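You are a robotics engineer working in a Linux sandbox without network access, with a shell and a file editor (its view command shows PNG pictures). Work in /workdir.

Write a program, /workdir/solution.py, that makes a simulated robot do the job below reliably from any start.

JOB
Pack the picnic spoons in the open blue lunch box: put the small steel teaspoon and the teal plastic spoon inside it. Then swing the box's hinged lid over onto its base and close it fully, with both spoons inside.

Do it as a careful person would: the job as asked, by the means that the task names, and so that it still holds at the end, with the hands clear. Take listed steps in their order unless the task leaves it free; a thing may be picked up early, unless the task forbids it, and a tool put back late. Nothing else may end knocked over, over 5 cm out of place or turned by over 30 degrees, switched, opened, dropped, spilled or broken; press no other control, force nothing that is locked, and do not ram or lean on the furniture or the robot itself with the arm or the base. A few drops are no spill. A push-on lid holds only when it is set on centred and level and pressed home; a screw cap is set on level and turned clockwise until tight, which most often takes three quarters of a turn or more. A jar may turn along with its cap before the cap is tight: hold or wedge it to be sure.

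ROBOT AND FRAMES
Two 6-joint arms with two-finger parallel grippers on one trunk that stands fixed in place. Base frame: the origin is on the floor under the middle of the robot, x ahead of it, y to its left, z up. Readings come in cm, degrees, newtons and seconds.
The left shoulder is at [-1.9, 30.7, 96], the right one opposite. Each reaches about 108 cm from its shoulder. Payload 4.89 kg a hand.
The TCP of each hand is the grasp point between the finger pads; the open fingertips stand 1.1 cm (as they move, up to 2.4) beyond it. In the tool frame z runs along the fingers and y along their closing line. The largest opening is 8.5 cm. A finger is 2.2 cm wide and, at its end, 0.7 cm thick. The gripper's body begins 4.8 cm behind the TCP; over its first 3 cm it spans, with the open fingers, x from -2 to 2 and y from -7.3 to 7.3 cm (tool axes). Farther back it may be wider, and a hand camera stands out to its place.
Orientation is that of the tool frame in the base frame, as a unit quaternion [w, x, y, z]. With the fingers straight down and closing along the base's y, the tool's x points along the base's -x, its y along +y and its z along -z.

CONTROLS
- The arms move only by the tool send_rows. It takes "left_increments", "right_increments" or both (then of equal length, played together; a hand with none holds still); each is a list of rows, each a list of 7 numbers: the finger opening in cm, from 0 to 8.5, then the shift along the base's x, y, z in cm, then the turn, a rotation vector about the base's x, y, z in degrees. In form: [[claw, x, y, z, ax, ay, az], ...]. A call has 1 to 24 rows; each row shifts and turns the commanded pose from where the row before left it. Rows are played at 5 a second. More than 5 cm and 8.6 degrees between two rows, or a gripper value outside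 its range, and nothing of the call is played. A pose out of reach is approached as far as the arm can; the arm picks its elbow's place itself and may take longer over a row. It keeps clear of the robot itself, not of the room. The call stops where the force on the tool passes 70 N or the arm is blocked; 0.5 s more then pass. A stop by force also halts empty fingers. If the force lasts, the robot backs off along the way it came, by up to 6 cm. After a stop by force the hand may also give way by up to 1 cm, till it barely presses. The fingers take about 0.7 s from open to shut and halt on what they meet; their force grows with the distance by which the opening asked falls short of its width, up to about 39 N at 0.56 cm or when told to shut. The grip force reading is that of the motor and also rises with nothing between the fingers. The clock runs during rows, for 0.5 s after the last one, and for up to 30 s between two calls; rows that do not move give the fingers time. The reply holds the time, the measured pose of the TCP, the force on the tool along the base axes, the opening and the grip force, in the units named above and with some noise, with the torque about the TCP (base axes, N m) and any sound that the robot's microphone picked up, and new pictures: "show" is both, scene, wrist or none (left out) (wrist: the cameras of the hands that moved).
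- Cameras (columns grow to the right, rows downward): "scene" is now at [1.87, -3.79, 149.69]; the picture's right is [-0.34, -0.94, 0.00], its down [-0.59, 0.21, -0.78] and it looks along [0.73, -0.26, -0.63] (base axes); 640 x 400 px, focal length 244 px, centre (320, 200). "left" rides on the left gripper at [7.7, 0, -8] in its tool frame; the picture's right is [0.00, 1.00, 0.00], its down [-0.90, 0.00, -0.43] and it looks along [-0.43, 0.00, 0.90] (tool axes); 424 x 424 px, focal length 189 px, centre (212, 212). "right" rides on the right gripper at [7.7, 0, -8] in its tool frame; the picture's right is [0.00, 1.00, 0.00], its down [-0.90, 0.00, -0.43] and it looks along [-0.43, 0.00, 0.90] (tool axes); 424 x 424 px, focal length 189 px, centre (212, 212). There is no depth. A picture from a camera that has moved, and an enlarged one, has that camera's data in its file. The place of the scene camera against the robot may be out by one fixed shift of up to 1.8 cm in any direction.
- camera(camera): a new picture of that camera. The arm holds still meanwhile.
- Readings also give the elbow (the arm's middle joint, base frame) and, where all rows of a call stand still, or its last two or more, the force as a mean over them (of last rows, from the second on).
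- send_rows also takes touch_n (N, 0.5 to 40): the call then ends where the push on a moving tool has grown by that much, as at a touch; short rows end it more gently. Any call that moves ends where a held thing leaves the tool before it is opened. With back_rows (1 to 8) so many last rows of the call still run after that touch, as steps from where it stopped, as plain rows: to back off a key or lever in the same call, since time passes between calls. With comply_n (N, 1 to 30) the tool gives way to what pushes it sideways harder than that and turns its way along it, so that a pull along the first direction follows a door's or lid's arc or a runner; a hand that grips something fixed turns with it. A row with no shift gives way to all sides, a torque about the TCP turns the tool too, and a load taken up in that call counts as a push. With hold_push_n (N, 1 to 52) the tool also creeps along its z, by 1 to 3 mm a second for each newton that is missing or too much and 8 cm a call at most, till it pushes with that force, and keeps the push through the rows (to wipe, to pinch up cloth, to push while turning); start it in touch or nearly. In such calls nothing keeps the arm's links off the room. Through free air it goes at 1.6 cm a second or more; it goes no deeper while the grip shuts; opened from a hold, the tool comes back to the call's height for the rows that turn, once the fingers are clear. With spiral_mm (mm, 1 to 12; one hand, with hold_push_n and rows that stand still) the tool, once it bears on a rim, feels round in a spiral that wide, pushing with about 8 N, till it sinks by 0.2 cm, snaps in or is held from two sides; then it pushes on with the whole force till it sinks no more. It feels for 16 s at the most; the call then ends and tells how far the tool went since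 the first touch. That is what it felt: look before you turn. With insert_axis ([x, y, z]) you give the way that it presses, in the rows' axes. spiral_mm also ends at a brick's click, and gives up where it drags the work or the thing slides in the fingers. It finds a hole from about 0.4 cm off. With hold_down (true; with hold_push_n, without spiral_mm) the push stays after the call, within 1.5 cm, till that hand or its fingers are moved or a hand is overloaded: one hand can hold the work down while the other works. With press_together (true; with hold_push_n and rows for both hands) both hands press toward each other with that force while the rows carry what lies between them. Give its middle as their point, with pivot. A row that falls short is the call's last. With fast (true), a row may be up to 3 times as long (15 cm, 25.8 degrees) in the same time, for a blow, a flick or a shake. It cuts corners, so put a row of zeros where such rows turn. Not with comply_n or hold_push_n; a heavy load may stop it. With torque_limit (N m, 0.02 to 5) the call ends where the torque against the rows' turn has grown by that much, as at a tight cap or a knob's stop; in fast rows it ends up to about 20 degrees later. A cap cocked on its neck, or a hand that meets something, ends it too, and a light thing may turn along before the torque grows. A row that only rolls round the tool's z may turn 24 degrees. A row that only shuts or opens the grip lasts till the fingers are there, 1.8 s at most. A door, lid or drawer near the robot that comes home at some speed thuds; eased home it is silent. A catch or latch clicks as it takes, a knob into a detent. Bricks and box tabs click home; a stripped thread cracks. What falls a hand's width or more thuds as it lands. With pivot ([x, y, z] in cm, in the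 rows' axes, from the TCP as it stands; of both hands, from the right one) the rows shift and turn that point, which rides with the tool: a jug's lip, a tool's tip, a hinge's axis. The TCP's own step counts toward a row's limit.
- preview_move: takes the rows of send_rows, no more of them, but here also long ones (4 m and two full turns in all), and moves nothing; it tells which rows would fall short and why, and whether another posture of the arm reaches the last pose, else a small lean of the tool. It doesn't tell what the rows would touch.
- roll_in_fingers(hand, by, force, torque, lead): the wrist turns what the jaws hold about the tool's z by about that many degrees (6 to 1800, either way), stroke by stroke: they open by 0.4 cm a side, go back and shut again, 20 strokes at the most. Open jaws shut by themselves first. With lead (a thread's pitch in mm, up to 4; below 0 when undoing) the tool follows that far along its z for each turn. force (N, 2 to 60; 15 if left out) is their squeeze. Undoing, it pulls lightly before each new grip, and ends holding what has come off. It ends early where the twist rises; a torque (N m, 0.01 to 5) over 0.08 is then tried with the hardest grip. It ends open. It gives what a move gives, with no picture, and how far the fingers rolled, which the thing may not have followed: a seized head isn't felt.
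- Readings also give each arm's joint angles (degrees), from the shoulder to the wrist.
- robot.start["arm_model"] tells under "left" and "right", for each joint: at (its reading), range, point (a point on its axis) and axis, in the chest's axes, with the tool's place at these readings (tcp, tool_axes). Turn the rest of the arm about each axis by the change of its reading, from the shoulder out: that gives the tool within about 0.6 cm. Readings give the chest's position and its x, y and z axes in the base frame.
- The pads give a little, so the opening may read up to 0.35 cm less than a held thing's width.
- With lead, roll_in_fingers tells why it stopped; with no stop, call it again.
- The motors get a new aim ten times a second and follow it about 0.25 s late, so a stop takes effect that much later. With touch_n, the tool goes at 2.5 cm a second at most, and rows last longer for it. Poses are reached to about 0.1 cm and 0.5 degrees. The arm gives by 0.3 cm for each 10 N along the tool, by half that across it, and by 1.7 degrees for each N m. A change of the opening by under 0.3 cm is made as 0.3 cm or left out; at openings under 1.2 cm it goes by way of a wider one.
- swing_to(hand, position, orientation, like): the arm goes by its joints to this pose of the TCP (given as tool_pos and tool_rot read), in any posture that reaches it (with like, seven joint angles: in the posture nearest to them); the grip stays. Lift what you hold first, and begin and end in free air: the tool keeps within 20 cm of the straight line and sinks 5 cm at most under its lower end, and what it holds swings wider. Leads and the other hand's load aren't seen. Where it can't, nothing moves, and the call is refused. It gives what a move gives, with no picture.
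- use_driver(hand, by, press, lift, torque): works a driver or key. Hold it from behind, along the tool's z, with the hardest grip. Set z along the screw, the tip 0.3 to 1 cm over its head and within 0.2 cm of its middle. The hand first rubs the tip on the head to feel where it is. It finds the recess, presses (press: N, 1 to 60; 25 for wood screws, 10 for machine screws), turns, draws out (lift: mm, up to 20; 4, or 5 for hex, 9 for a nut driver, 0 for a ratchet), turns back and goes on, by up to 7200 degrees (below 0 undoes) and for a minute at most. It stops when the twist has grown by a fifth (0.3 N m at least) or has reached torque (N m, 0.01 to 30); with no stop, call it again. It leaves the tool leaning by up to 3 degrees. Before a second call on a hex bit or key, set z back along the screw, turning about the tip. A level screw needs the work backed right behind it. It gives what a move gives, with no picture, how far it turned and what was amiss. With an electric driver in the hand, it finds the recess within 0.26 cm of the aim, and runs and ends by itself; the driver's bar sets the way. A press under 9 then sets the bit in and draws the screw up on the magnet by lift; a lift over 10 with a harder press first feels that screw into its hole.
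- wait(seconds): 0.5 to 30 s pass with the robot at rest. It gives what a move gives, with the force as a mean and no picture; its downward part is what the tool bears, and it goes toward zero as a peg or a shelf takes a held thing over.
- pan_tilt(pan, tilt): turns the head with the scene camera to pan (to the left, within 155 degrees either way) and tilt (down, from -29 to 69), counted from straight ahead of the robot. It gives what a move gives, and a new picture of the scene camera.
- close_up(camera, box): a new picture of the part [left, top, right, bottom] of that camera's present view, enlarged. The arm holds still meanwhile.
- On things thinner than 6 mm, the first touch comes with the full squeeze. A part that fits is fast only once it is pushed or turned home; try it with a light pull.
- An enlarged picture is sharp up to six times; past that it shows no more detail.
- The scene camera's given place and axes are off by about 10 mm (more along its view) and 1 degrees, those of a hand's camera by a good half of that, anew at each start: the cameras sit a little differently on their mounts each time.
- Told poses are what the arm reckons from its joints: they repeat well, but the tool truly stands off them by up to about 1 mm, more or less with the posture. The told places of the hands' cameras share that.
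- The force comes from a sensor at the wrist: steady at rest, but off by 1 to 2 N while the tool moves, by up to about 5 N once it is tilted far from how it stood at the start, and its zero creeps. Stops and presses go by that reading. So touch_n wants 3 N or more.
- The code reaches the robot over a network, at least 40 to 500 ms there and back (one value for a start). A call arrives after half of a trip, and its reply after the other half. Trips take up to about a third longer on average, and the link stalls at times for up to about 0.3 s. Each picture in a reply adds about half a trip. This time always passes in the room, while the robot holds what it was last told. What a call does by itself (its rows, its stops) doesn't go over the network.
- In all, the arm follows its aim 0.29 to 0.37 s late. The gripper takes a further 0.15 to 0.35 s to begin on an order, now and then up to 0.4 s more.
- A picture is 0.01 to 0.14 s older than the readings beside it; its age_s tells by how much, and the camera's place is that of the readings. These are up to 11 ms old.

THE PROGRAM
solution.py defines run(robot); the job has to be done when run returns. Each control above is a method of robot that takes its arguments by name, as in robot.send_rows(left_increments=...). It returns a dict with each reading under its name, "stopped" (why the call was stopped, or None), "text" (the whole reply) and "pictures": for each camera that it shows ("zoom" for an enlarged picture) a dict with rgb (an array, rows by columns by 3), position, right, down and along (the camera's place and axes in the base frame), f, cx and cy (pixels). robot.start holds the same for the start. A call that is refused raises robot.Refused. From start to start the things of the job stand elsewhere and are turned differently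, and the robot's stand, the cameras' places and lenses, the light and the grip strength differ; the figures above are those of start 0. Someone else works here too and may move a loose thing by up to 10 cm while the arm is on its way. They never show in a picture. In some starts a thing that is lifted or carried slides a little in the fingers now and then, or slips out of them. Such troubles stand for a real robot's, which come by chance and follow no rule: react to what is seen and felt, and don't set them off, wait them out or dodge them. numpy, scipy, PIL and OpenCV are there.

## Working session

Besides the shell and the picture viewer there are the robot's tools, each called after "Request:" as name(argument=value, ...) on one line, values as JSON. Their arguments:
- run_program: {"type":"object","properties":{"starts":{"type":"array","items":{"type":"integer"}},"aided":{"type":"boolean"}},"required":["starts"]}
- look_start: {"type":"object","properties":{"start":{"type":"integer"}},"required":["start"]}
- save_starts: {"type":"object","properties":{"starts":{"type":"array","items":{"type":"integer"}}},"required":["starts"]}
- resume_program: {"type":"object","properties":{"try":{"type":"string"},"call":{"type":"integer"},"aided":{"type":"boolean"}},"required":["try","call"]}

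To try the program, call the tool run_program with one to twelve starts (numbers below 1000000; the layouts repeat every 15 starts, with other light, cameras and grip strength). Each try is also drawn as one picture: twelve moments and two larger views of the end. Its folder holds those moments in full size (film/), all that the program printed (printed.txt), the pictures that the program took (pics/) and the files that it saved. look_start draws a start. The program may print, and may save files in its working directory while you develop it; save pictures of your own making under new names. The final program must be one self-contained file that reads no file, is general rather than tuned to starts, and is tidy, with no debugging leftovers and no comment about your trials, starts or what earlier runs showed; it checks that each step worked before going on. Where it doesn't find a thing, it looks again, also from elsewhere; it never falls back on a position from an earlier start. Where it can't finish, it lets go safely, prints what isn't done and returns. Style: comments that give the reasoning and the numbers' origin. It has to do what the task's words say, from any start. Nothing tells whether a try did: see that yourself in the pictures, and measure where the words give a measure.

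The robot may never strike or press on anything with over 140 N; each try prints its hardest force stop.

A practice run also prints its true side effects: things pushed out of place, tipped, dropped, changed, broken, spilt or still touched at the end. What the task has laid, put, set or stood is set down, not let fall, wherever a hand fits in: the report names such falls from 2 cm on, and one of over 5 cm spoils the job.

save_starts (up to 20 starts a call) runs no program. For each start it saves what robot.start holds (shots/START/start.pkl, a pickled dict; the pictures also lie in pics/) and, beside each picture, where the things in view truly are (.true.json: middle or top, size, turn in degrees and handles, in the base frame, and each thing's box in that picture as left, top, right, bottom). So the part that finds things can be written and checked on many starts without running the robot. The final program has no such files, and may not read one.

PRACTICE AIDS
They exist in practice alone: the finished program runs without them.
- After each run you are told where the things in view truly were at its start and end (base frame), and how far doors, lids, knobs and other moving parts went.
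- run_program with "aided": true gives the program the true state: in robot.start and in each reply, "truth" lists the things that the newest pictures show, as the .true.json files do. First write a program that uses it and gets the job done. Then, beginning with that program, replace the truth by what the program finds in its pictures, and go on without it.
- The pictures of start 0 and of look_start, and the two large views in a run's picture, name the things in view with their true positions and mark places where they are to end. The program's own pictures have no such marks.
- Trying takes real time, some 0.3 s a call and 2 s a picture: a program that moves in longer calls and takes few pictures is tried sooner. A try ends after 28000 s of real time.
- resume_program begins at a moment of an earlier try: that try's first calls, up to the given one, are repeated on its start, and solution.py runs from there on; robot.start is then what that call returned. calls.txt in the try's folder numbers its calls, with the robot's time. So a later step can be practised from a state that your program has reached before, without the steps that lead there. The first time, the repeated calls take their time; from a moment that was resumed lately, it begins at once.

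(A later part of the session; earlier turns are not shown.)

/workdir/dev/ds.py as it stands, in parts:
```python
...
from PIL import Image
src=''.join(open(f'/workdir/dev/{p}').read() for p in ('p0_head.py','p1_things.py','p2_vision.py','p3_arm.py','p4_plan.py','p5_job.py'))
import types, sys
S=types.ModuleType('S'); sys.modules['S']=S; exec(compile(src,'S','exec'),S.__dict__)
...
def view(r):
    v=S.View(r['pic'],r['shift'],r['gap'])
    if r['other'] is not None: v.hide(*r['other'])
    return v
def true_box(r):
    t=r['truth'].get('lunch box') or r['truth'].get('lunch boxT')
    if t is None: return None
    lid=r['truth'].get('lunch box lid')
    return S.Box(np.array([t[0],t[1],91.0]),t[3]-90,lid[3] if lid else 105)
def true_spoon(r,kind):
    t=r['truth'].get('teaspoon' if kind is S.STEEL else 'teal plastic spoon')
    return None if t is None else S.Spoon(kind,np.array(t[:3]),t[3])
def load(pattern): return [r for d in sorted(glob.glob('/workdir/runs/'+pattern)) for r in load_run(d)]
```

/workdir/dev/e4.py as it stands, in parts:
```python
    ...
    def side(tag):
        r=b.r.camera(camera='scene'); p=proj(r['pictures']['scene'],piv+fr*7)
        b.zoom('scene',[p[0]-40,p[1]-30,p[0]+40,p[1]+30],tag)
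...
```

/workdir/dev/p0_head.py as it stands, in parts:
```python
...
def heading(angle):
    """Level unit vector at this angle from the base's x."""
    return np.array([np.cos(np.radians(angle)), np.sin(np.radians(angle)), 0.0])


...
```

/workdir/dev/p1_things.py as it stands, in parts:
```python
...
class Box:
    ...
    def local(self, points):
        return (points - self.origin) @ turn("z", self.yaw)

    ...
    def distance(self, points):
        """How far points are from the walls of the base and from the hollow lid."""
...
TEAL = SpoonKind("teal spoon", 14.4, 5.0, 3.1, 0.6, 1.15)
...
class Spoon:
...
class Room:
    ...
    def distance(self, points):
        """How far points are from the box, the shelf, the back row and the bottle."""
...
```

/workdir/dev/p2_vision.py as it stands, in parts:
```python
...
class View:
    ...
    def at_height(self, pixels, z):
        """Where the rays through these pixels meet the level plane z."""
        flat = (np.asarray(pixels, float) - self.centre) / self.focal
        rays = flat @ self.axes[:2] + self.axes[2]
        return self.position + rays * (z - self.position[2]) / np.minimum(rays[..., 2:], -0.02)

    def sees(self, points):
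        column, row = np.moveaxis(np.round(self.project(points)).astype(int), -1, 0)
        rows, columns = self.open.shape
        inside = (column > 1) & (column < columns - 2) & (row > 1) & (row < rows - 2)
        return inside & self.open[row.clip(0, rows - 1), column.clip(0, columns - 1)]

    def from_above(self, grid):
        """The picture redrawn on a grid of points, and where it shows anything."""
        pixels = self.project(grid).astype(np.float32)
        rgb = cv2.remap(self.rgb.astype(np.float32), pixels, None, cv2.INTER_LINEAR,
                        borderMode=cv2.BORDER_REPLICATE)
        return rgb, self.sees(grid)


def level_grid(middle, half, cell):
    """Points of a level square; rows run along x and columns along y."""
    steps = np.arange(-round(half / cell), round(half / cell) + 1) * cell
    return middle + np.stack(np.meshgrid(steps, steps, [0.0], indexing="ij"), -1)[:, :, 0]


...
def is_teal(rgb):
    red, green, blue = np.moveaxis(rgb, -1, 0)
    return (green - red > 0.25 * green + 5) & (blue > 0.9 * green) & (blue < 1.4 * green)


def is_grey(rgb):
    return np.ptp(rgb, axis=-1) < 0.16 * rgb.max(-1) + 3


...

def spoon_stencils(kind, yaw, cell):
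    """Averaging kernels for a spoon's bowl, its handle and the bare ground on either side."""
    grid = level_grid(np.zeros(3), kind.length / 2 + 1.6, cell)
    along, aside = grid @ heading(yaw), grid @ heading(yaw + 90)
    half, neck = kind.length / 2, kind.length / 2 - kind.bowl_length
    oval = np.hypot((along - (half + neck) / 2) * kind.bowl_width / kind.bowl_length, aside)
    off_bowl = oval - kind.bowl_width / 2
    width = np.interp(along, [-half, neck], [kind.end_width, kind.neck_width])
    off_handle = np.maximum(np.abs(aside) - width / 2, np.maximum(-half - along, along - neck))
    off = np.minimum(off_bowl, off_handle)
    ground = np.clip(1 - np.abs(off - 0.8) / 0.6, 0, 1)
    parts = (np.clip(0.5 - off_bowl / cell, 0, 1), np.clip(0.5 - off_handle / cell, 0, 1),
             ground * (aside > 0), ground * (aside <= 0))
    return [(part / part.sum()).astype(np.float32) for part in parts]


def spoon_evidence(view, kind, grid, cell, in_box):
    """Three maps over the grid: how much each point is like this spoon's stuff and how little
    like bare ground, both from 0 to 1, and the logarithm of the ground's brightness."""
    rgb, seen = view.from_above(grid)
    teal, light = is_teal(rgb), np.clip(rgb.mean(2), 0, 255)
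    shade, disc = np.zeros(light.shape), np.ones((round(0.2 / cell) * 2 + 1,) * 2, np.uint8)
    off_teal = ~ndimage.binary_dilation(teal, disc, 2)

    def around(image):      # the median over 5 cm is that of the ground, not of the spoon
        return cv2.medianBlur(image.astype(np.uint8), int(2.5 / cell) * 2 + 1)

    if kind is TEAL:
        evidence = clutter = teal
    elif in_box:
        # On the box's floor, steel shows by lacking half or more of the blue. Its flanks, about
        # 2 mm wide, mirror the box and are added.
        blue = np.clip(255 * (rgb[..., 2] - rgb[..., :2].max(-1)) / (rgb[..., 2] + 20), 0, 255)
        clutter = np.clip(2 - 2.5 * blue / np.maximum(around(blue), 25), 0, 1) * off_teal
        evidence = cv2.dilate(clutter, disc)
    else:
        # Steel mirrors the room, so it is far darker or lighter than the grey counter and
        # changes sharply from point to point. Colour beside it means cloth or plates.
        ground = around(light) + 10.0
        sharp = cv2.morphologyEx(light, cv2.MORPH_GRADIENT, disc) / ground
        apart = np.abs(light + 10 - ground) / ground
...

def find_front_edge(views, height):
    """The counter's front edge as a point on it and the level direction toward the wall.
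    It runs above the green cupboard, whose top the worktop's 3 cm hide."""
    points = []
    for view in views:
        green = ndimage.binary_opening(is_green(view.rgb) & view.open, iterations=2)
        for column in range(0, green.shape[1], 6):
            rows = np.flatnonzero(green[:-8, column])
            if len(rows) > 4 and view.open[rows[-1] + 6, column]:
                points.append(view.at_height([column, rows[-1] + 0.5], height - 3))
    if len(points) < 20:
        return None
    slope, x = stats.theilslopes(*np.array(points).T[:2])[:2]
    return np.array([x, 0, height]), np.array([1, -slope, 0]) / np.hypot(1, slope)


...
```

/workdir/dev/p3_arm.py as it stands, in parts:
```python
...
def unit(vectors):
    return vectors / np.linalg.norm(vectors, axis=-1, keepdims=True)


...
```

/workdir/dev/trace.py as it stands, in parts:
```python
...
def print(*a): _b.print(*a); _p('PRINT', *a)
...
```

View /workdir/v/a.png

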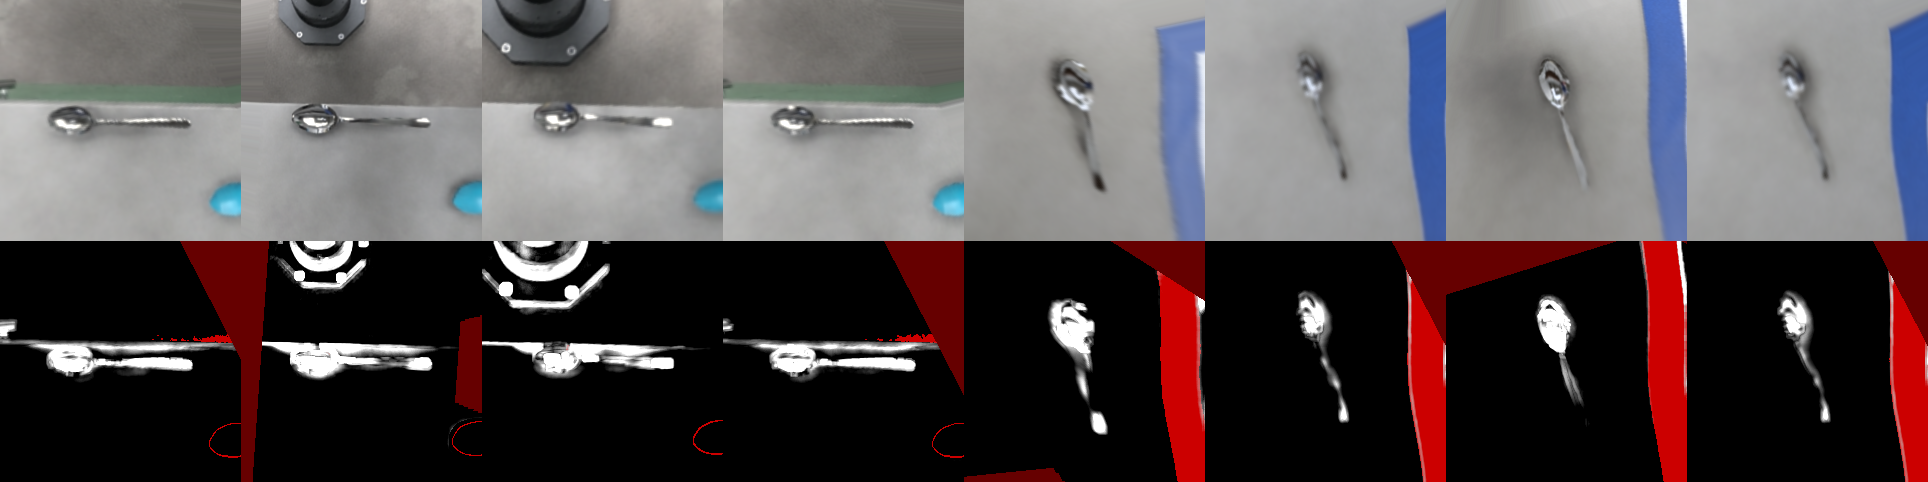

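```bash
cd /workdir/dev; python3 - <<'EOF'
s=open('p2_vision.py').read()
a=s.index('def spoon_stencils'); b=s.index('def find_front_edge')
s=s[:a]+'''def spoon_stencils(kind, yaw, cell):
    """Averaging kernels for a spoon's bowl, its handle and the bare ground on either side. The
    bowl's is a fifth too narrow, as a spoon may also rest rolled to one side."""
    grid = level_grid(np.zeros(3), kind.length / 2 + 1.6, cell)
    along, aside = grid @ heading(yaw), grid @ heading(yaw + 90)
    half, neck = kind.length / 2, kind.length / 2 - kind.bowl_length
    ahead = (along - (half + neck) / 2) * kind.bowl_width / kind.bowl_length
    off_bowl, off_core = (np.hypot(ahead, aside / share) - kind.bowl_width / 2 for share in (1, P[4]))
    width = np.interp(along, [-half, neck], [kind.end_width, kind.neck_width])
    off_handle = np.maximum(np.abs(aside) - width / 2, np.maximum(-half - along, along - neck))
    ground = np.clip(1 - np.abs(np.minimum(off_bowl, off_handle) - P[3]) / 0.6, 0, 1)
    parts = (np.clip(0.5 - off_core / cell, 0, 1), np.clip(0.5 - off_handle / cell, 0, 1),
             ground * (aside > 0), ground * (aside <= 0))
    return [(part / part.sum()).astype(np.float32) for part in parts]

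P = [0.12, 0.25, 0.7, 0.8, 0.8, 0.5, 1.0]

def spoon_evidence(view, kind, grid, cell, surface, in_box):
    """Three maps over the grid: how much each point is like this spoon's stuff and how little
    like bare ground, both from 0 to 1, and the logarithm of the ground's brightness. What lies
    outside the surface counts neither for a spoon nor against one."""
    rgb, seen = view.from_above(grid)
    teal, disc = is_teal(rgb), np.ones((round(0.2 / cell) * 2 + 1,) * 2, np.uint8)
    off_teal = ~ndimage.binary_dilation(teal, disc, 2)
    shade = np.zeros(teal.shape)

    def around(image):      # the median over 5 cm is that of the ground, not of the spoon
        return cv2.medianBlur(image.astype(np.uint8), int(2.5 / cell) * 2 + 1)

    if kind is TEAL:
        evidence = clutter = teal
    elif in_box:
        # On the box's floor, steel shows by lacking half or more of the blue. Its flanks, about
        # 2 mm wide, mirror the box and are added.
        blue = np.clip(255 * (rgb[..., 2] - rgb[..., :2].max(-1)) / (rgb[..., 2] + 20), 0, 255)
        clutter = np.clip(2 - 2.5 * blue / np.maximum(around(blue), 25), 0, 1) * off_teal
        evidence = cv2.dilate(clutter, disc)
    else:
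        # Steel mirrors the room, so it is far darker or lighter than the grey counter and
        # changes sharply from point to point. Colour beside it means cloth or plates.
        light = np.clip(rgb.mean(2), 0, 255)
        ground = around(np.where(surface, light, np.median(light[surface]))) + 10.0
        sharp = cv2.morphologyEx(light, cv2.MORPH_GRADIENT, disc) / ground
        apart = np.abs(light + 10 - ground) / ground
        evidence = np.clip((np.maximum(P[6] * apart, P[2] * sharp) - P[0]) / P[1], 0, 1) * off_teal
        clutter = np.maximum(evidence, 0.8 * ~(is_grey(rgb) | teal))
        shade = np.log(ground)
    return np.float32([evidence * seen * surface, np.where(seen, clutter, 0.4) * surface, shade])


def match_spoon(view, kind, middle, half, cell, yaws, on_surface, in_box, not_at=()):
    """The best match of a spoon's outline within half cm of middle, on middle's level."""
    grid = level_grid(middle, half + kind.length / 2 + 1.6, cell)
    surface = on_surface(grid)
    allowed = surface & (np.abs(grid - middle).max(-1) <= half)
    for place in not_at:
        allowed &= np.linalg.norm(grid - place, axis=-1) > 5
    best = Spoon(kind, middle, 0.0)
    if not allowed.any():
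        return best
    evidence, clutter, shade = spoon_evidence(view, kind, grid, cell, surface, in_box)
    for yaw in yaws:
        bowl, handle, left, right = spoon_stencils(kind, yaw, cell)
        bowl, handle, left, right, step = (
            cv2.filter2D(image, -1, stencil) for image, stencil in
            ((evidence, bowl), (evidence, handle), (clutter, left), (clutter, right),
             (shade, left - right)))
        # The geometric mean wants both parts, for a stain has no handle and a line no bowl.
        # A step in brightness from one side to the other marks the edge of something else.
        score = np.maximum(bowl, 0) ** (1 - P[5]) * np.maximum(handle, 0) ** P[5] - np.maximum(left, right) - np.abs(step)
        score = np.where(allowed, score, 0)
        peak = np.unravel_index(score.argmax(), score.shape)
        if score[peak] > best.score:
            best = Spoon(kind, grid[peak], yaw, float(score[peak]))
    return best


def find_spoon(view, kind, middle, half, on_surface, in_box=False, not_at=()):
    """Search coarsely in all turns, then finely around the best match."""
    rough = match_spoon(view, kind, middle, half, 0.2, range(0, 360, 6), on_surface, in_box, not_at)
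    if not rough.score:
        return rough
    return match_spoon(view, kind, rough.middle, 0.8, 0.1, rough.yaw + np.arange(-5, 5.1),
                       on_surface, in_box)


'''+s[b:]
open('p2_vision.py','w').write(s)
EOF
cat > t9.py <<'EOF'
# stage 1: collect true and false candidates for steel on the counter
from ds import *
from multiprocessing import Pool
D=[];seen=set()
for r in load('00[89]_*')+load('010_*'):
    key=(r['run'],r['hand'],*np.round(r['tcp']/4))
    if r['held'] or r['n']<=10 or key in seen or r['edge'] is None or (r['other'] is None and r['step']=='put_in_box') or r['tcp'][0]<47: continue
    seen.add(key); D.append(r)
E={8:1}
def surf(r):
    e=np.array(r['edge'][:3]); inw=S.unit(np.array(r['edge'][3:6]))
    if r['other'] is None: inw=S.heading({0:2.9,1:7,2:1.8,3:4.9,4:-3.5,5:4.3,6:2.1,7:1.6}[int(r['run'].split('start')[1])])
    if 'start12' in r['run'] or 'start6' in r['run']: e=e+[0.6,0,0]
    return lambda p: ((p-e)@inw>0.8)&((p-e)@inw<46)
def ev(i):
    r=D[i]; v=view(r); box=true_box(r); out=[]; sp=true_spoon(r,S.STEEL)
    if sp is None or box is None: return out
    inside=(np.abs(box.local(sp.middle)[:2])<S.FLOOR_HALF).all()
    dist=np.linalg.norm(sp.middle-v.position)
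    if not inside and v.sees(sp.along(np.linspace(-8,8,7))).all() and dist<55:
        rays=sp.along(np.linspace(-6,6,5))[:,None]+np.arange(0.5,22,0.5)[:,None]*S.unit(v.position-sp.middle)
        if (box.distance(rays)>0).all(): out.append(('T',i,sp,dist))
    c=v.at_height(v.centre-[0,70],91.7)
    f=S.find_spoon(v,S.STEEL,c,26,surf(r),not_at=list(sp.along([-5,0,5])))
    if f.score>0.15: out.append(('F',i,f,np.linalg.norm(f.middle-v.position)))
    return out
if __name__=='__main__':
    S.P[:]=[0.08,0.2,0.7,0.9,0.8,0.45,1]
    S.cv2.setNumThreads(1); print(len(D))
    with Pool(2) as p: R=[x for o in p.map(ev,range(len(D))) for x in o]
    pickle.dump([(t,i,s.middle,s.yaw,d) for t,i,s,d in R],open('cands.pkl','wb')); print(len(R))
EOF
time python3 t9.py
cat > t10.py <<'EOF'
from t9 import *
C=pickle.load(open('cands.pkl','rb')); V={i:view(D[i]) for _,i,*_ in C}
def one(P):
    S.P[:]=P; R=[]
    for t,i,m,yaw,d in C:
        f=S.match_spoon(V[i],S.STEEL,m,0.8,0.1,yaw+np.array([-3,0,3]),surf(D[i]),False)
        R.append((t,round(f.score,2),D[i]['run'][4:],D[i]['n'],round(d),np.round(m[:2])))
    near=sorted(x[1] for x in R if x[0]=='T' and x[4]<36); far=sorted(x[1] for x in R if x[0]=='T' and x[4]>=36); F=sorted((x[1] for x in R if x[0]=='F'),reverse=True)
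    print(P,'near',near[:4],'far',far[:4],'F',F[:5],flush=True); return R
if __name__=='__main__':
  S.cv2.setNumThreads(1)
  with Pool(2) as p: RR=p.map(one,eval(sys.argv[1]))
  R=RR[0]
  for x in sorted((x for x in R if x[0]=='T'),key=lambda x:x[1])[:6]+sorted((x for x in R if x[0]=='F'),key=lambda x:-x[1])[:8]: print(x)
EOF
time python3 t10.py "[[0.08,0.2,0.7,0.9,0.8,0.45,1],[0.12,0.25,0.7,0.8,0.8,0.5,1],[0.12,0.25,1.0,0.9,0.8,0.5,1],[0.12,0.25,1.3,0.9,0.8,0.5,0.7],[0.12,0.25,1.3,0.9,0.8,0.5,0],[0.12,0.25,1.0,1.0,0.8,0.35,1],[0.1,0.15,1.0,1.0,0.8,0.4,0.6],[0.15,0.2,1.6,1.0,0.8,0.4,0.6]]"
```

```text
201
210
[0.12, 0.25, 0.7, 0.8, 0.8, 0.5, 1] near [0.41, 0.41, 0.5, 0.56] far [0.4, 0.41, 0.47, 0.47] F [0.59, 0.58, 0.47, 0.43, 0.43]
[0.08, 0.2, 0.7, 0.9, 0.8, 0.45, 1] near [0.56, 0.56, 0.65, 0.7] far [0.62, 0.64, 0.69, 0.7] F [0.69, 0.63, 0.57, 0.53, 0.48]
[0.12, 0.25, 1.0, 0.9, 0.8, 0.5, 1] near [0.55, 0.56, 0.56, 0.66] far [0.45, 0.54, 0.54, 0.55] F [0.64, 0.63, 0.49, 0.49, 0.45]
[0.12, 0.25, 1.3, 0.9, 0.8, 0.5, 0.7] near [0.53, 0.62, 0.63, 0.64] far [0.44, 0.45, 0.5, 0.55] F [0.51, 0.5, 0.5, 0.46, 0.44]
[0.12, 0.25, 1.0, 1.0, 0.8, 0.35, 1] near [0.63, 0.63, 0.66, 0.69] far [0.54, 0.6, 0.61, 0.61] F [0.6, 0.58, 0.5, 0.48, 0.46]
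[0.12, 0.25, 1.3, 0.9, 0.8, 0.5, 0] near [0.5, 0.57, 0.58, 0.6] far [0.36, 0.38, 0.42, 0.5] F [0.45, 0.42, 0.38, 0.37, 0.36]
[0.1, 0.15, 1.0, 1.0, 0.8, 0.4, 0.6] near [0.65, 0.65, 0.69, 0.69] far [0.55, 0.59, 0.63, 0.66] F [0.58, 0.57, 0.5, 0.5, 0.48]
[0.15, 0.2, 1.6, 1.0, 0.8, 0.4, 0.6] near [0.62, 0.63, 0.65, 0.66] far [0.54, 0.55, 0.62, 0.66] F [0.5, 0.49, 0.49, 0.47, 0.46]
('T', 0.56, 'start12', 76, 21, array([83., 23.]))
('T', 0.56, 'start12', 96, 21, array([83., 23.]))
('T', 0.62, 'start7', 42, 52, array([83.,  1.]))
('T', 0.64, 'start5', 16, 52, array([78.,  7.]))
('T', 0.65, 'start12', 53, 33, array([83., 23.]))
('T', 0.69, 'start9', 50, 45, array([69., 11.]))
('F', 0.69, 'start11', 32, 36, array([58., 22.]))
('F', 0.63, 'start11', 66, 34, array([59., 11.]))
('F', 0.57, 'start11', 15, 38, array([58., 21.]))
('F', 0.53, 'start10', 84, 36, array([ 57., -34.]))
('F', 0.48, 'start5', 33, 43, array([ 64., -42.]))
('F', 0.47, 'start2', 62, 36, array([ 55., -29.]))
('F', 0.45, 'start10', 48, 45, array([ 57., -25.]))
('F', 0.43, 'start10', 108, 45, array([98., -5.]))
real	2m28.579s
user	4m44.511s
sys	0m0.480s

real	0m58.759s
user	1m49.601s
sys	0m0.471s
```

```bash
cd /workdir/dev; ls -la; wc -l p*.py; cat build.sh; cat p0_head.py p1_things.py
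```

```text
total 220
drwxr-xr-x 2 agent agent  4096 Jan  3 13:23 .
drwxr-xr-x 8 agent agent  4096 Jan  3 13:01 ..
-rwxr-xr-x 1 agent agent   256 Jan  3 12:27 build.sh
-rw-r--r-- 1 agent agent 23816 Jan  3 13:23 cands.pkl
-rw-r--r-- 1 agent agent  2925 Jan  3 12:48 ds.py
-rw-r--r-- 1 agent agent  1070 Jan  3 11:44 e1.py
-rw-r--r-- 1 agent agent  2185 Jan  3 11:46 e2.py
-rw-r--r-- 1 agent agent  1146 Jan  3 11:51 e3.py
-rw-r--r-- 1 agent agent  1156 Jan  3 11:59 e4.py
-rw-r--r-- 1 agent agent  1127 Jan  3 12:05 e5.py
-rw-r--r-- 1 agent agent  1396 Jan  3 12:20 edge.py
-rw-r--r-- 1 agent agent  3536 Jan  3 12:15 fitmodel.py
-rw-r--r-- 1 agent agent   509 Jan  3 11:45 mos.py
-rw-r--r-- 1 agent agent  1303 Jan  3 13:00 p0_head.py
-rw-r--r-- 1 agent agent  5131 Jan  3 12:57 p1_things.py
-rw-r--r-- 1 agent agent 17300 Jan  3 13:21 p2_vision.py
-rw-r--r-- 1 agent agent  8477 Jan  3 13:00 p3_arm.py
-rw-r--r-- 1 agent agent 15297 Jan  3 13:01 p4_plan.py
-rw-r--r-- 1 agent agent 20577 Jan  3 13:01 p5_job.py
-rw-r--r-- 1 agent agent   676 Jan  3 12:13 pk.py
-rw-r--r-- 1 agent agent   504 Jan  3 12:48 t1.py
-rw-r--r-- 1 agent agent   817 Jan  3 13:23 t10.py
-rw-r--r-- 1 agent agent   411 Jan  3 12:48 t2.py
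-rw-r--r-- 1 agent agent  2368 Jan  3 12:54 t3.py
-rw-r--r-- 1 agent agent   677 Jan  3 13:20 t4.py
-rw-r--r-- 1 agent agent   529 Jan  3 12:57 t5.py
-rw-r--r-- 1 agent agent   867 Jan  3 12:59 t6.py
-rw-r--r-- 1 agent agent   522 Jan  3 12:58 t7.py
-rw-r--r-- 1 agent agent   777 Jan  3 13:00 t8.py
-rw-r--r-- 1 agent agent  1724 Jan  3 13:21 t9.py
-rw-r--r-- 1 agent agent  1509 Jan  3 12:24 tp.py
-rwxr-xr-x 1 agent agent   359 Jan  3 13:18 tr.sh
-rw-r--r-- 1 agent agent  3615 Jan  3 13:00 trace.py
-rw-r--r-- 1 agent agent  1986 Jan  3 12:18 tv.py
-rw-r--r-- 1 agent agent  2287 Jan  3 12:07 xlib.py
   46 p0_head.py
  126 p1_things.py
  350 p2_vision.py
  182 p3_arm.py
  284 p4_plan.py
  444 p5_job.py
   16 pk.py
 1448 total
#!/bin/bash
cd /workdir/dev; cat p0_head.py p1_things.py p2_vision.py p3_arm.py p4_plan.py p5_job.py > ../solution.py
[ "$1" = dev ] && cat trace.py $2 >> ../solution.py
python3 -m py_compile ../solution.py && rm -rf ../__pycache__ && wc -l ../solution.py
"""Pack two spoons into the blue lunch box and shut its lid.

The hand cameras find the counter, the box and the spoons. Each spoon is pinched by its
handle, carried low and set down on the floor of the box. A fingertip then swings the lid
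over and presses it home. Everything is looked at again just before it is touched, and each
step is checked before the next begins.

Units are cm, degrees and newtons, in the robot's base frame unless said otherwise.
"""
from dataclasses import dataclass, replace
from itertools import product

import cv2
import numpy as np
from scipy import ndimage, optimize, stats
from scipy.spatial.transform import Rotation

UP = np.array([0.0, 0.0, 1.0])
HANDS = ("left", "right")


class CannotFinish(Exception):
    """The job cannot go on; the message says why."""


class Setback(Exception):
    """A step did not work out; the job goes on from a fresh look."""


def heading(angle):
    """Level unit vector at this angle from the base's x."""
    return np.array([np.cos(np.radians(angle)), np.sin(np.radians(angle)), 0.0])


def angle_of(vector):
    return np.degrees(np.arctan2(vector[..., 1], vector[..., 0]))


def wrap(angle):
    return (angle + 180) % 360 - 180


def turn(axis, angle):
    return Rotation.from_euler(axis, angle, degrees=True).as_matrix()


# ---------------------------------------------------------------- shapes of the things

# Lunch box, measured from its outline in calibrated pictures and by touch. In the box's own
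# frame the origin is under its middle, x runs from the hinge to the catch, y along the hinge.
HINGE = np.array([-7.0, 0.0, 4.4])
RIM_HEIGHT = 4.3
FLOOR_HEIGHT = 0.4
FLOOR_HALF = np.array([5.5, 9.1])   # the flat part of the floor
LID_OPEN = 105.0                    # the lid leans on its stop at this angle
LID_THICK = 3.1
LID_CORNER = 13.3                   # from the hinge to where the lid's top rounds off


def rounded_ring(half_x, half_y, radius, z, middle_x=0.0):
    """Outline of a level rectangle with round corners. Its sides get points too, so that it is
    still drawn right where a part of it lies behind the camera."""
    angle = np.radians(np.concatenate([q + np.linspace(0, 90, 6) for q in (0, 90, 180, 270)]))
    side_x, side_y = np.repeat([1, -1, -1, 1], 6), np.repeat([1, 1, -1, -1], 6)
    ring = np.stack([middle_x + side_x * (half_x - radius) + radius * np.cos(angle),
                     side_y * (half_y - radius) + radius * np.sin(angle), np.full(24, z)], 1)
    sides = [np.linspace(ring[end - 1], ring[end], 7)[1:-1] for end in (0, 6, 12, 18)]
    return np.vstack([ring, *sides])


# Both halves are convex, so a few rings give their outline from any side.
BASE_SHELL = np.vstack([rounded_ring(6.0, 9.5, 2.5, 0.0), rounded_ring(6.4, 9.9, 2.8, 0.5),
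                        rounded_ring(6.9, 10.4, 2.5, RIM_HEIGHT)])
LID_SHELL = np.vstack([rounded_ring(6.9, 10.4, 2.5, 0.0, 7), rounded_ring(6.8, 10.3, 2.7, 2.1, 7),
                       rounded_ring(6.3, 9.8, 2.4, 2.7, 7)])


@dataclass
class Box:
    origin: np.ndarray
    yaw: float
    lid: float = LID_OPEN

    def place(self, points):
        """Box frame to base frame."""
        return np.asarray(points) @ turn("z", self.yaw).T + self.origin

    def local(self, points):
        return (points - self.origin) @ turn("z", self.yaw)

    def on_lid(self, points):
        """Lid frame (origin on the hinge, axes as the box's when it is shut) to base frame."""
        return self.place(np.asarray(points) @ turn("y", -self.lid).T + HINGE)

    def shells(self):
        return np.stack([self.place(BASE_SHELL), self.on_lid(LID_SHELL)])

    def distance(self, points):
        """How far points are from the walls of the base and from the hollow lid."""
        local = self.local(points)
        in_lid = (local - HINGE) @ turn("y", -self.lid) - [7, 0, 0]

        def past_wall(p, half):
            q = np.abs(p[..., :2]) - (np.array(half) - 2.5)
            return np.linalg.norm(np.maximum(q, 0), axis=-1) + np.minimum(q.max(-1), 0) - 2.5

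        base = np.hypot(past_wall(local, (6.7, 10.2)), np.maximum(local[..., 2] - RIM_HEIGHT, 0))
        wall, depth = past_wall(in_lid, (6.9, 10.4)), in_lid[..., 2]
        lid_wall = np.hypot(wall, np.maximum(np.abs(depth - LID_THICK / 2) - LID_THICK / 2, 0))
        lid_top = np.hypot(np.maximum(wall, 0), depth - LID_THICK)
        return np.minimum(base, np.minimum(lid_wall, lid_top)) - 0.2


@dataclass(frozen=True)
class SpoonKind:
    """Outline of a spoon from above, measured in close pictures."""
    name: str
    length: float
    bowl_length: float
    bowl_width: float
    neck_width: float
    end_width: float


STEEL = SpoonKind("steel teaspoon", 14.0, 4.6, 2.9, 0.45, 0.9)
TEAL = SpoonKind("teal spoon", 14.4, 5.0, 3.1, 0.6, 1.15)
SPOON_MID_HEIGHT = 0.7      # both stand about 1.4 cm tall where they lie


@dataclass
class Spoon:
    kind: SpoonKind
    middle: np.ndarray
    yaw: float              # from the handle toward the bowl
    score: float = 0.0

    def along(self, distances):
        return self.middle + np.multiply.outer(distances, heading(self.yaw))


# The kitchen, measured from the counter's top and its front edge.
USUAL_COUNTER_HEIGHT = 90.0     # only the first guess: the pictures, then a touch, correct it
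SHELF_FRONT, SHELF_UNDERSIDE = 37.0, 41.0
BACK_ROW = 46.0                 # the flask and the shelf's brackets begin this far back
BOTTLE_HEIGHT, BOTTLE_RADIUS = 21.0, 3.2


@dataclass
class Room:
    """What the arms have to keep clear of."""
    edge: np.ndarray
    inward: np.ndarray
    height: float
    box: Box
    bottle: np.ndarray = None

    def depth(self, points):
        """How far points lie behind the counter's front edge."""
        return (points - self.edge) @ self.inward

    def distance(self, points):
        """How far points are from the box, the shelf, the back row and the bottle."""
        depth, above = self.depth(points), points[..., 2] - self.height
        shelf = np.hypot(np.maximum(SHELF_FRONT - depth, 0), np.maximum(SHELF_UNDERSIDE - above, 0))
        nearest = np.minimum(np.minimum(shelf, BACK_ROW + 3 - depth), self.box.distance(points))
        if self.bottle is not None:
            off = points - self.bottle + BOTTLE_RADIUS / 2 * UP
            off[..., 2] = np.maximum(off[..., 2], 0)
            nearest = np.minimum(nearest, np.linalg.norm(off, axis=-1) - BOTTLE_RADIUS)
        return nearest
```

```bash
cd /workdir/dev; cat p2_vision.py
```

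```text
# ---------------------------------------------------------------- seeing

def fingertip(gap):
    """How far the fingertips stand beyond the TCP. The fingers swing on 5.7 cm links, which
    gives the stated 1.1 cm when open and 2.4 cm when nearly shut."""
    return min(2.4, np.sqrt(5.7 ** 2 - (gap / 2 - 0.5) ** 2) - 3.2)


def sample(image, pixels):
    """Bilinear reading of an image at (column, row) places."""
    return ndimage.map_coordinates(image, [pixels[..., 1], pixels[..., 0]], order=1, mode="nearest")


def past_gripper(across, down, gap):
    """Whether a hand camera's ray, given by its tangents, misses the gripper. That fills a wedge
    at the foot of the picture; the bounds allow for the play of the camera's mount."""
    aside = np.abs(across) - 0.045 * gap
    return ((down < 0.04) | (aside > 0.16 + 0.3 * down)) & (down < 0.27 + 0.33 * aside)


class View:
    """A colour-balanced picture with its camera. gap is that of the fingers in the picture."""

    def __init__(self, picture, shift=0.0, gap=None):
        self.position = picture["position"] + shift
        self.axes = np.array([picture["right"], picture["down"], picture["along"]])
        self.focal = picture["f"]
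        self.centre = np.array([picture["cx"], picture["cy"]]) - 0.5
        # Counter, floor and walls are grey: their median colour is the camera's cast.
        rgb = cv2.GaussianBlur(picture["rgb"].astype(np.float32), (0, 0), 0.6)
        top = rgb.max(2)
        greyish = (top > 60) & (top - rgb.min(2) < 0.3 * top)
        self.rgb = rgb * (128 / np.median(rgb[greyish], 0) if greyish.sum() > 500 else 1)
        self.open = np.ones(top.shape, bool)
        if gap is not None:
            rows, columns = np.indices(top.shape)
            self.open = past_gripper((columns - self.centre[0]) / self.focal,
                                     (rows - self.centre[1]) / self.focal, gap)

    def hide(self, centres, radii):
        """Leave out the parts of the picture that these balls cover."""
        cover = np.zeros(self.open.shape, np.uint8)
        depths = (centres - self.position) @ self.axes[2]
        for (x, y), radius, depth in zip(self.project(centres), radii, depths):
            if depth > radius:
                cv2.circle(cover, (int(x), int(y)), int(1.2 * self.focal * radius / depth), 1, -1)
        self.open &= cover == 0

    def project(self, points):
        local = (points - self.position) @ self.axes.T
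        return self.centre + self.focal * local[..., :2] / np.maximum(local[..., 2:], 0.5)

    def at_height(self, pixels, z):
        """Where the rays through these pixels meet the level plane z."""
        flat = (np.asarray(pixels, float) - self.centre) / self.focal
        rays = flat @ self.axes[:2] + self.axes[2]
        return self.position + rays * (z - self.position[2]) / np.minimum(rays[..., 2:], -0.02)

    def sees(self, points):
        column, row = np.moveaxis(np.round(self.project(points)).astype(int), -1, 0)
        rows, columns = self.open.shape
        inside = (column > 1) & (column < columns - 2) & (row > 1) & (row < rows - 2)
        return inside & self.open[row.clip(0, rows - 1), column.clip(0, columns - 1)]

    def from_above(self, grid):
        """The picture redrawn on a grid of points, and where it shows anything."""
        pixels = self.project(grid).astype(np.float32)
        rgb = cv2.remap(self.rgb.astype(np.float32), pixels, None, cv2.INTER_LINEAR,
                        borderMode=cv2.BORDER_REPLICATE)
        return rgb, self.sees(grid)


def level_grid(middle, half, cell):
    """Points of a level square; rows run along x and columns along y."""
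    steps = np.arange(-round(half / cell), round(half / cell) + 1) * cell
    return middle + np.stack(np.meshgrid(steps, steps, [0.0], indexing="ij"), -1)[:, :, 0]


# Colour tests are ratios, so that shade and exposure drop out. Each threshold lies about
# half-way between grey and the thing's own colour.
def is_blue(rgb):
    return rgb[..., 2] - rgb[..., :2].max(-1) > 0.2 * rgb[..., 2] + 3


def is_teal(rgb):
    red, green, blue = np.moveaxis(rgb, -1, 0)
    return (green - red > 0.25 * green + 5) & (blue > 0.9 * green) & (blue < 1.4 * green)


def is_grey(rgb):
    return np.ptp(rgb, axis=-1) < 0.16 * rgb.max(-1) + 3


def is_green(rgb):
    return rgb[..., 1] - rgb[..., ::2].max(-1) > 0.12 * rgb[..., 1] + 2


def is_yellow(rgb):
    red, green, blue = np.moveaxis(rgb, -1, 0)
    return (green > 110) & (blue < 0.5 * green) & (red > green) & (red < 1.6 * green)


def mount_error(picture, tcp, rotation, gap):
    """How far a hand camera sits from its told place, in tool axes.

    Each open pad is a block 2.2 cm wide, 0.7 cm thick and 3.75 cm long, with a light side
    toward the camera and a black inner face. The camera is shifted until the edges of both
    blocks fall on steps from dark to light."""
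    tip, inner = fingertip(gap), gap / 2
    rear, outer = tip - 3.75, inner + 0.7
    edges = [((1.1, inner, rear), (1.1, inner, tip), (-0.25, 0, 0), (0, 0.15, 0)),
             ((-1.1, inner, rear), (-1.1, inner, tip - 0.3), (0.25, 0, 0), (-0.25, 0, 0)),
             ((-0.8, inner, tip), (0.9, inner, tip), (0, 0, -0.3), (0, 0, 0.3)),
             ((1.1, outer, rear), (1.1, outer, tip - 1.8), (0, 0.12, 0), (0, -0.12, 0)),
             ((1.1, inner, rear), (1.1, outer, rear), (0, 0, -0.12), (0, 0, 0.12))]
    pairs = np.concatenate([[np.linspace(a, b, 8) + dark, np.linspace(a, b, 8) + light]
                            for a, b, dark, light in edges], 1)
    pairs = np.concatenate([pairs, pairs * [1, -1, 1]], 1)
    view = View(picture)
    brightness = np.log(view.rgb.max(2) + 10)
    best = np.zeros(3)
    for span, count in ((1.8, 25), (0.2, 9)):
        shifts = best + np.array(list(product(np.linspace(-span, span, count), repeat=3)))
        points = (pairs[:, None] - shifts[:, None]) @ rotation.T + tcp
        dark, light = sample(brightness, view.project(points))
        best = shifts[np.tanh(2 * (light - dark)).mean(1).argmax()]
    return best


def box_overlap(box, views):
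    """Share of the drawn box and of the blue patches under it that the two have in common."""
    common = either = 0
    for view in views:
        drawn = np.zeros(view.open.shape, np.uint8)
        for shell in view.project(box.shells()):
            cv2.fillConvexPoly(drawn, cv2.convexHull(np.round(shell).astype(np.int32)), 1)
        drawn = (drawn > 0) & view.open
        hit = np.bincount(view.patches[drawn], minlength=len(view.patch_sizes))[1:]
        sizes = view.patch_sizes[1:]
        common += hit.sum()
        either += drawn.sum() + (sizes - hit)[hit > 0.2 * sizes].sum()
    return common / max(either, 1)


def outline_of(box, view):
    """Points of the box's visible outline, as weights on the corners of its two shells."""
    pixels = view.project(box.shells()).astype(np.float32)
    count, weights = pixels.shape[1], []
    for own in (0, 1):
        hull = cv2.convexHull(pixels[own], returnPoints=False)[:, 0] + own * count
        other = cv2.convexHull(pixels[1 - own])
        corners = pixels.reshape(-1, 2)
        for a, b in zip(hull, np.roll(hull, 1)):
            steps = min(int(np.linalg.norm(corners[a] - corners[b]) / 5) + 1, 60)
            for t in np.arange(steps) / steps:
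                x, y = corners[a] * (1 - t) + corners[b] * t
                if cv2.pointPolygonTest(other, (float(x), float(y)), True) < -2:
                    weights.append(np.zeros(2 * count))
                    weights[-1][[a, b]] = 1 - t, t
    weights = np.reshape(weights, (-1, 2 * count))
    points = weights @ box.shells().reshape(-1, 3)
    # The slot at the hinge is too narrow to count on as an edge.
    off_hinge = np.linalg.norm((box.local(points) - HINGE)[:, ::2], axis=1) > 1
    return weights[view.sees(points) & off_hinge]


def mark_blue(view):
    """Note in the view its blue patches, and each pixel's signed distance from their edge."""
    blue = ndimage.binary_fill_holes(is_blue(view.rgb))
    view.off_blue = np.where(blue, 0.5 - ndimage.distance_transform_edt(blue),
                             ndimage.distance_transform_edt(~blue) - 0.5)
    view.patches = ndimage.label(blue & view.open)[0]
    view.patch_sizes = np.bincount(view.patches.ravel())


def outline_holds(box, view):
    """Whether the view, for all that it shows of the box, has it in this place. Within a
    centimetre, three quarters or more of its outline lie on the blue's edge."""
    mark_blue(view)
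    points = outline_of(box, view) @ box.shells().reshape(-1, 3)
    cm_per_pixel = (points - view.position) @ view.axes[2] / view.focal
    off = sample(view.off_blue, view.project(points)) * cm_per_pixel
    return len(points) < 20 or np.mean(np.abs(off) < 1.0) > 0.7


def fit_box(box, views, height_doubt):
    """Move the box until its outline lies on the edge of the blue."""
    def build(x):
        return Box(x[:3].copy(), x[3], x[4])

    x = first = np.array([*box.origin, box.yaw, box.lid])
    for tolerance in (8, 3, 1):     # pixels; farther outliers are things in front or behind
        outlines = [outline_of(build(x), view) for view in views]

        def misfit(x):
            corners = build(x).shells().reshape(-1, 3)
            gaps = [sample(v.off_blue, v.project(w @ corners)) for v, w in zip(views, outlines)]
            gaps = np.concatenate(gaps) / tolerance
            return np.append(np.sign(gaps) * np.sqrt(np.log1p(gaps ** 2)),
                             [3 * (x[2] - first[2]) / height_doubt, 0.3 * (x[4] - first[4])])

        x = optimize.least_squares(misfit, x, x_scale=[1, 1, 1, 5, 5], max_nfev=15).x
    return build(x)


def find_box(views, height, height_doubt, lid=LID_OPEN, expected=None):
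    """The box in these views with its overlap, 1 being a perfect match."""
    for view in views:
        mark_blue(view)

    def best_fit(guesses):
        boxes = [fit_box(guess, views, height_doubt) for guess in guesses]
        return max(((box, box_overlap(box, views)) for box in boxes), key=lambda found: found[1],
                   default=(None, 0.0))

    if expected is not None:
        box, overlap = best_fit([replace(expected, lid=lid)])
        if overlap > 0.9:
            return box, overlap
    # Try every big blue patch in every turn. Cloth, funnel and bucket have other outlines.
    guesses = []
    for view in views:
        for patch in 1 + np.argsort(-view.patch_sizes[1:])[:3]:
            pixel = np.argwhere(view.patches == patch).mean(0)[::-1]
            for yaw in range(0, 360, 15):
                box = Box(np.array([0, 0, height]), yaw, lid)
                middle = box.shells().mean((0, 1))
                box.origin = box.origin + view.at_height(pixel, middle[2]) - middle
                guesses.append(box)
    guesses.sort(key=lambda box: -box_overlap(box, views))
    return best_fit(guesses[:8])


def spoon_stencils(kind, yaw, cell):
    """Averaging kernels for a spoon's bowl, its handle and the bare ground on either side. The
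    bowl's is a fifth too narrow, as a spoon may also rest rolled to one side."""
    grid = level_grid(np.zeros(3), kind.length / 2 + 1.6, cell)
    along, aside = grid @ heading(yaw), grid @ heading(yaw + 90)
    half, neck = kind.length / 2, kind.length / 2 - kind.bowl_length
    ahead = (along - (half + neck) / 2) * kind.bowl_width / kind.bowl_length
    off_bowl, off_core = (np.hypot(ahead, aside / share) - kind.bowl_width / 2 for share in (1, P[4]))
    width = np.interp(along, [-half, neck], [kind.end_width, kind.neck_width])
    off_handle = np.maximum(np.abs(aside) - width / 2, np.maximum(-half - along, along - neck))
    ground = np.clip(1 - np.abs(np.minimum(off_bowl, off_handle) - P[3]) / 0.6, 0, 1)
    parts = (np.clip(0.5 - off_core / cell, 0, 1), np.clip(0.5 - off_handle / cell, 0, 1),
             ground * (aside > 0), ground * (aside <= 0))
    return [(part / part.sum()).astype(np.float32) for part in parts]

P = [0.12, 0.25, 0.7, 0.8, 0.8, 0.5, 1.0]

def spoon_evidence(view, kind, grid, cell, surface, in_box):
    """Three maps over the grid: how much each point is like this spoon's stuff and how little
    like bare ground, both from 0 to 1, and the logarithm of the ground's brightness. What lies
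    outside the surface counts neither for a spoon nor against one."""
    rgb, seen = view.from_above(grid)
    teal, disc = is_teal(rgb), np.ones((round(0.2 / cell) * 2 + 1,) * 2, np.uint8)
    off_teal = ~ndimage.binary_dilation(teal, disc, 2)
    shade = np.zeros(teal.shape)

    def around(image):      # the median over 5 cm is that of the ground, not of the spoon
        return cv2.medianBlur(image.astype(np.uint8), int(2.5 / cell) * 2 + 1)

    if kind is TEAL:
        evidence = clutter = teal
    elif in_box:
        # On the box's floor, steel shows by lacking half or more of the blue. Its flanks, about
        # 2 mm wide, mirror the box and are added.
        blue = np.clip(255 * (rgb[..., 2] - rgb[..., :2].max(-1)) / (rgb[..., 2] + 20), 0, 255)
        clutter = np.clip(2 - 2.5 * blue / np.maximum(around(blue), 25), 0, 1) * off_teal
        evidence = cv2.dilate(clutter, disc)
    else:
        # Steel mirrors the room, so it is far darker or lighter than the grey counter and
        # changes sharply from point to point. Colour beside it means cloth or plates.
        light = np.clip(rgb.mean(2), 0, 255)
        ground = around(np.where(surface, light, np.median(light[surface]))) + 10.0
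        sharp = cv2.morphologyEx(light, cv2.MORPH_GRADIENT, disc) / ground
        apart = np.abs(light + 10 - ground) / ground
        evidence = np.clip((np.maximum(P[6] * apart, P[2] * sharp) - P[0]) / P[1], 0, 1) * off_teal
        clutter = np.maximum(evidence, 0.8 * ~(is_grey(rgb) | teal))
        shade = np.log(ground)
    return np.float32([evidence * seen * surface, np.where(seen, clutter, 0.4) * surface, shade])


def match_spoon(view, kind, middle, half, cell, yaws, on_surface, in_box, not_at=()):
    """The best match of a spoon's outline within half cm of middle, on middle's level."""
    grid = level_grid(middle, half + kind.length / 2 + 1.6, cell)
    surface = on_surface(grid)
    allowed = surface & (np.abs(grid - middle).max(-1) <= half)
    for place in not_at:
        allowed &= np.linalg.norm(grid - place, axis=-1) > 5
    best = Spoon(kind, middle, 0.0)
    if not allowed.any():
        return best
    evidence, clutter, shade = spoon_evidence(view, kind, grid, cell, surface, in_box)
    for yaw in yaws:
        bowl, handle, left, right = spoon_stencils(kind, yaw, cell)
        bowl, handle, left, right, step = (
            cv2.filter2D(image, -1, stencil) for image, stencil in
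            ((evidence, bowl), (evidence, handle), (clutter, left), (clutter, right),
             (shade, left - right)))
        # The geometric mean wants both parts, for a stain has no handle and a line no bowl.
        # A step in brightness from one side to the other marks the edge of something else.
        score = np.maximum(bowl, 0) ** (1 - P[5]) * np.maximum(handle, 0) ** P[5] - np.maximum(left, right) - np.abs(step)
        score = np.where(allowed, score, 0)
        peak = np.unravel_index(score.argmax(), score.shape)
        if score[peak] > best.score:
            best = Spoon(kind, grid[peak], yaw, float(score[peak]))
    return best


def find_spoon(view, kind, middle, half, on_surface, in_box=False, not_at=()):
    """Search coarsely in all turns, then finely around the best match."""
    rough = match_spoon(view, kind, middle, half, 0.2, range(0, 360, 6), on_surface, in_box, not_at)
    if not rough.score:
        return rough
    return match_spoon(view, kind, rough.middle, 0.8, 0.1, rough.yaw + np.arange(-5, 5.1),
                       on_surface, in_box)


def find_front_edge(views, height):
    """The counter's front edge as a point on it and the level direction toward the wall.
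    It runs above the green cupboard, whose top the worktop's 3 cm hide."""
    points = []
    for view in views:
        green = ndimage.binary_opening(is_green(view.rgb) & view.open, iterations=2)
        for column in range(0, green.shape[1], 6):
            rows = np.flatnonzero(green[:-8, column])
            if len(rows) > 4 and view.open[rows[-1] + 6, column]:
                points.append(view.at_height([column, rows[-1] + 0.5], height - 3))
    if len(points) < 20:
        return None
    slope, x = stats.theilslopes(*np.array(points).T[:2])[:2]
    return np.array([x, 0, height]), np.array([1, -slope, 0]) / np.hypot(1, slope)


def find_bottle(views, height):
    """The top of the water bottle, the one tall thing near the box, by its yellow cap."""
    caps = []
    for view in views:
        patches, count = ndimage.label(is_yellow(view.rgb) & view.open)
        for patch in range(1, count + 1):
            pixels = np.argwhere(patches == patch)[:, ::-1]
            cap = view.at_height(pixels.mean(0), height + BOTTLE_HEIGHT)
            away = np.linalg.norm(cap - view.position)
            width = np.sqrt(len(pixels)) * away / view.focal
            if away < 90 and 1.2 < width < 5.5:     # the cap is 3.2 cm across
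                caps.append((away, cap))
    return min(caps, key=lambda found: found[0])[1] if caps else None
```

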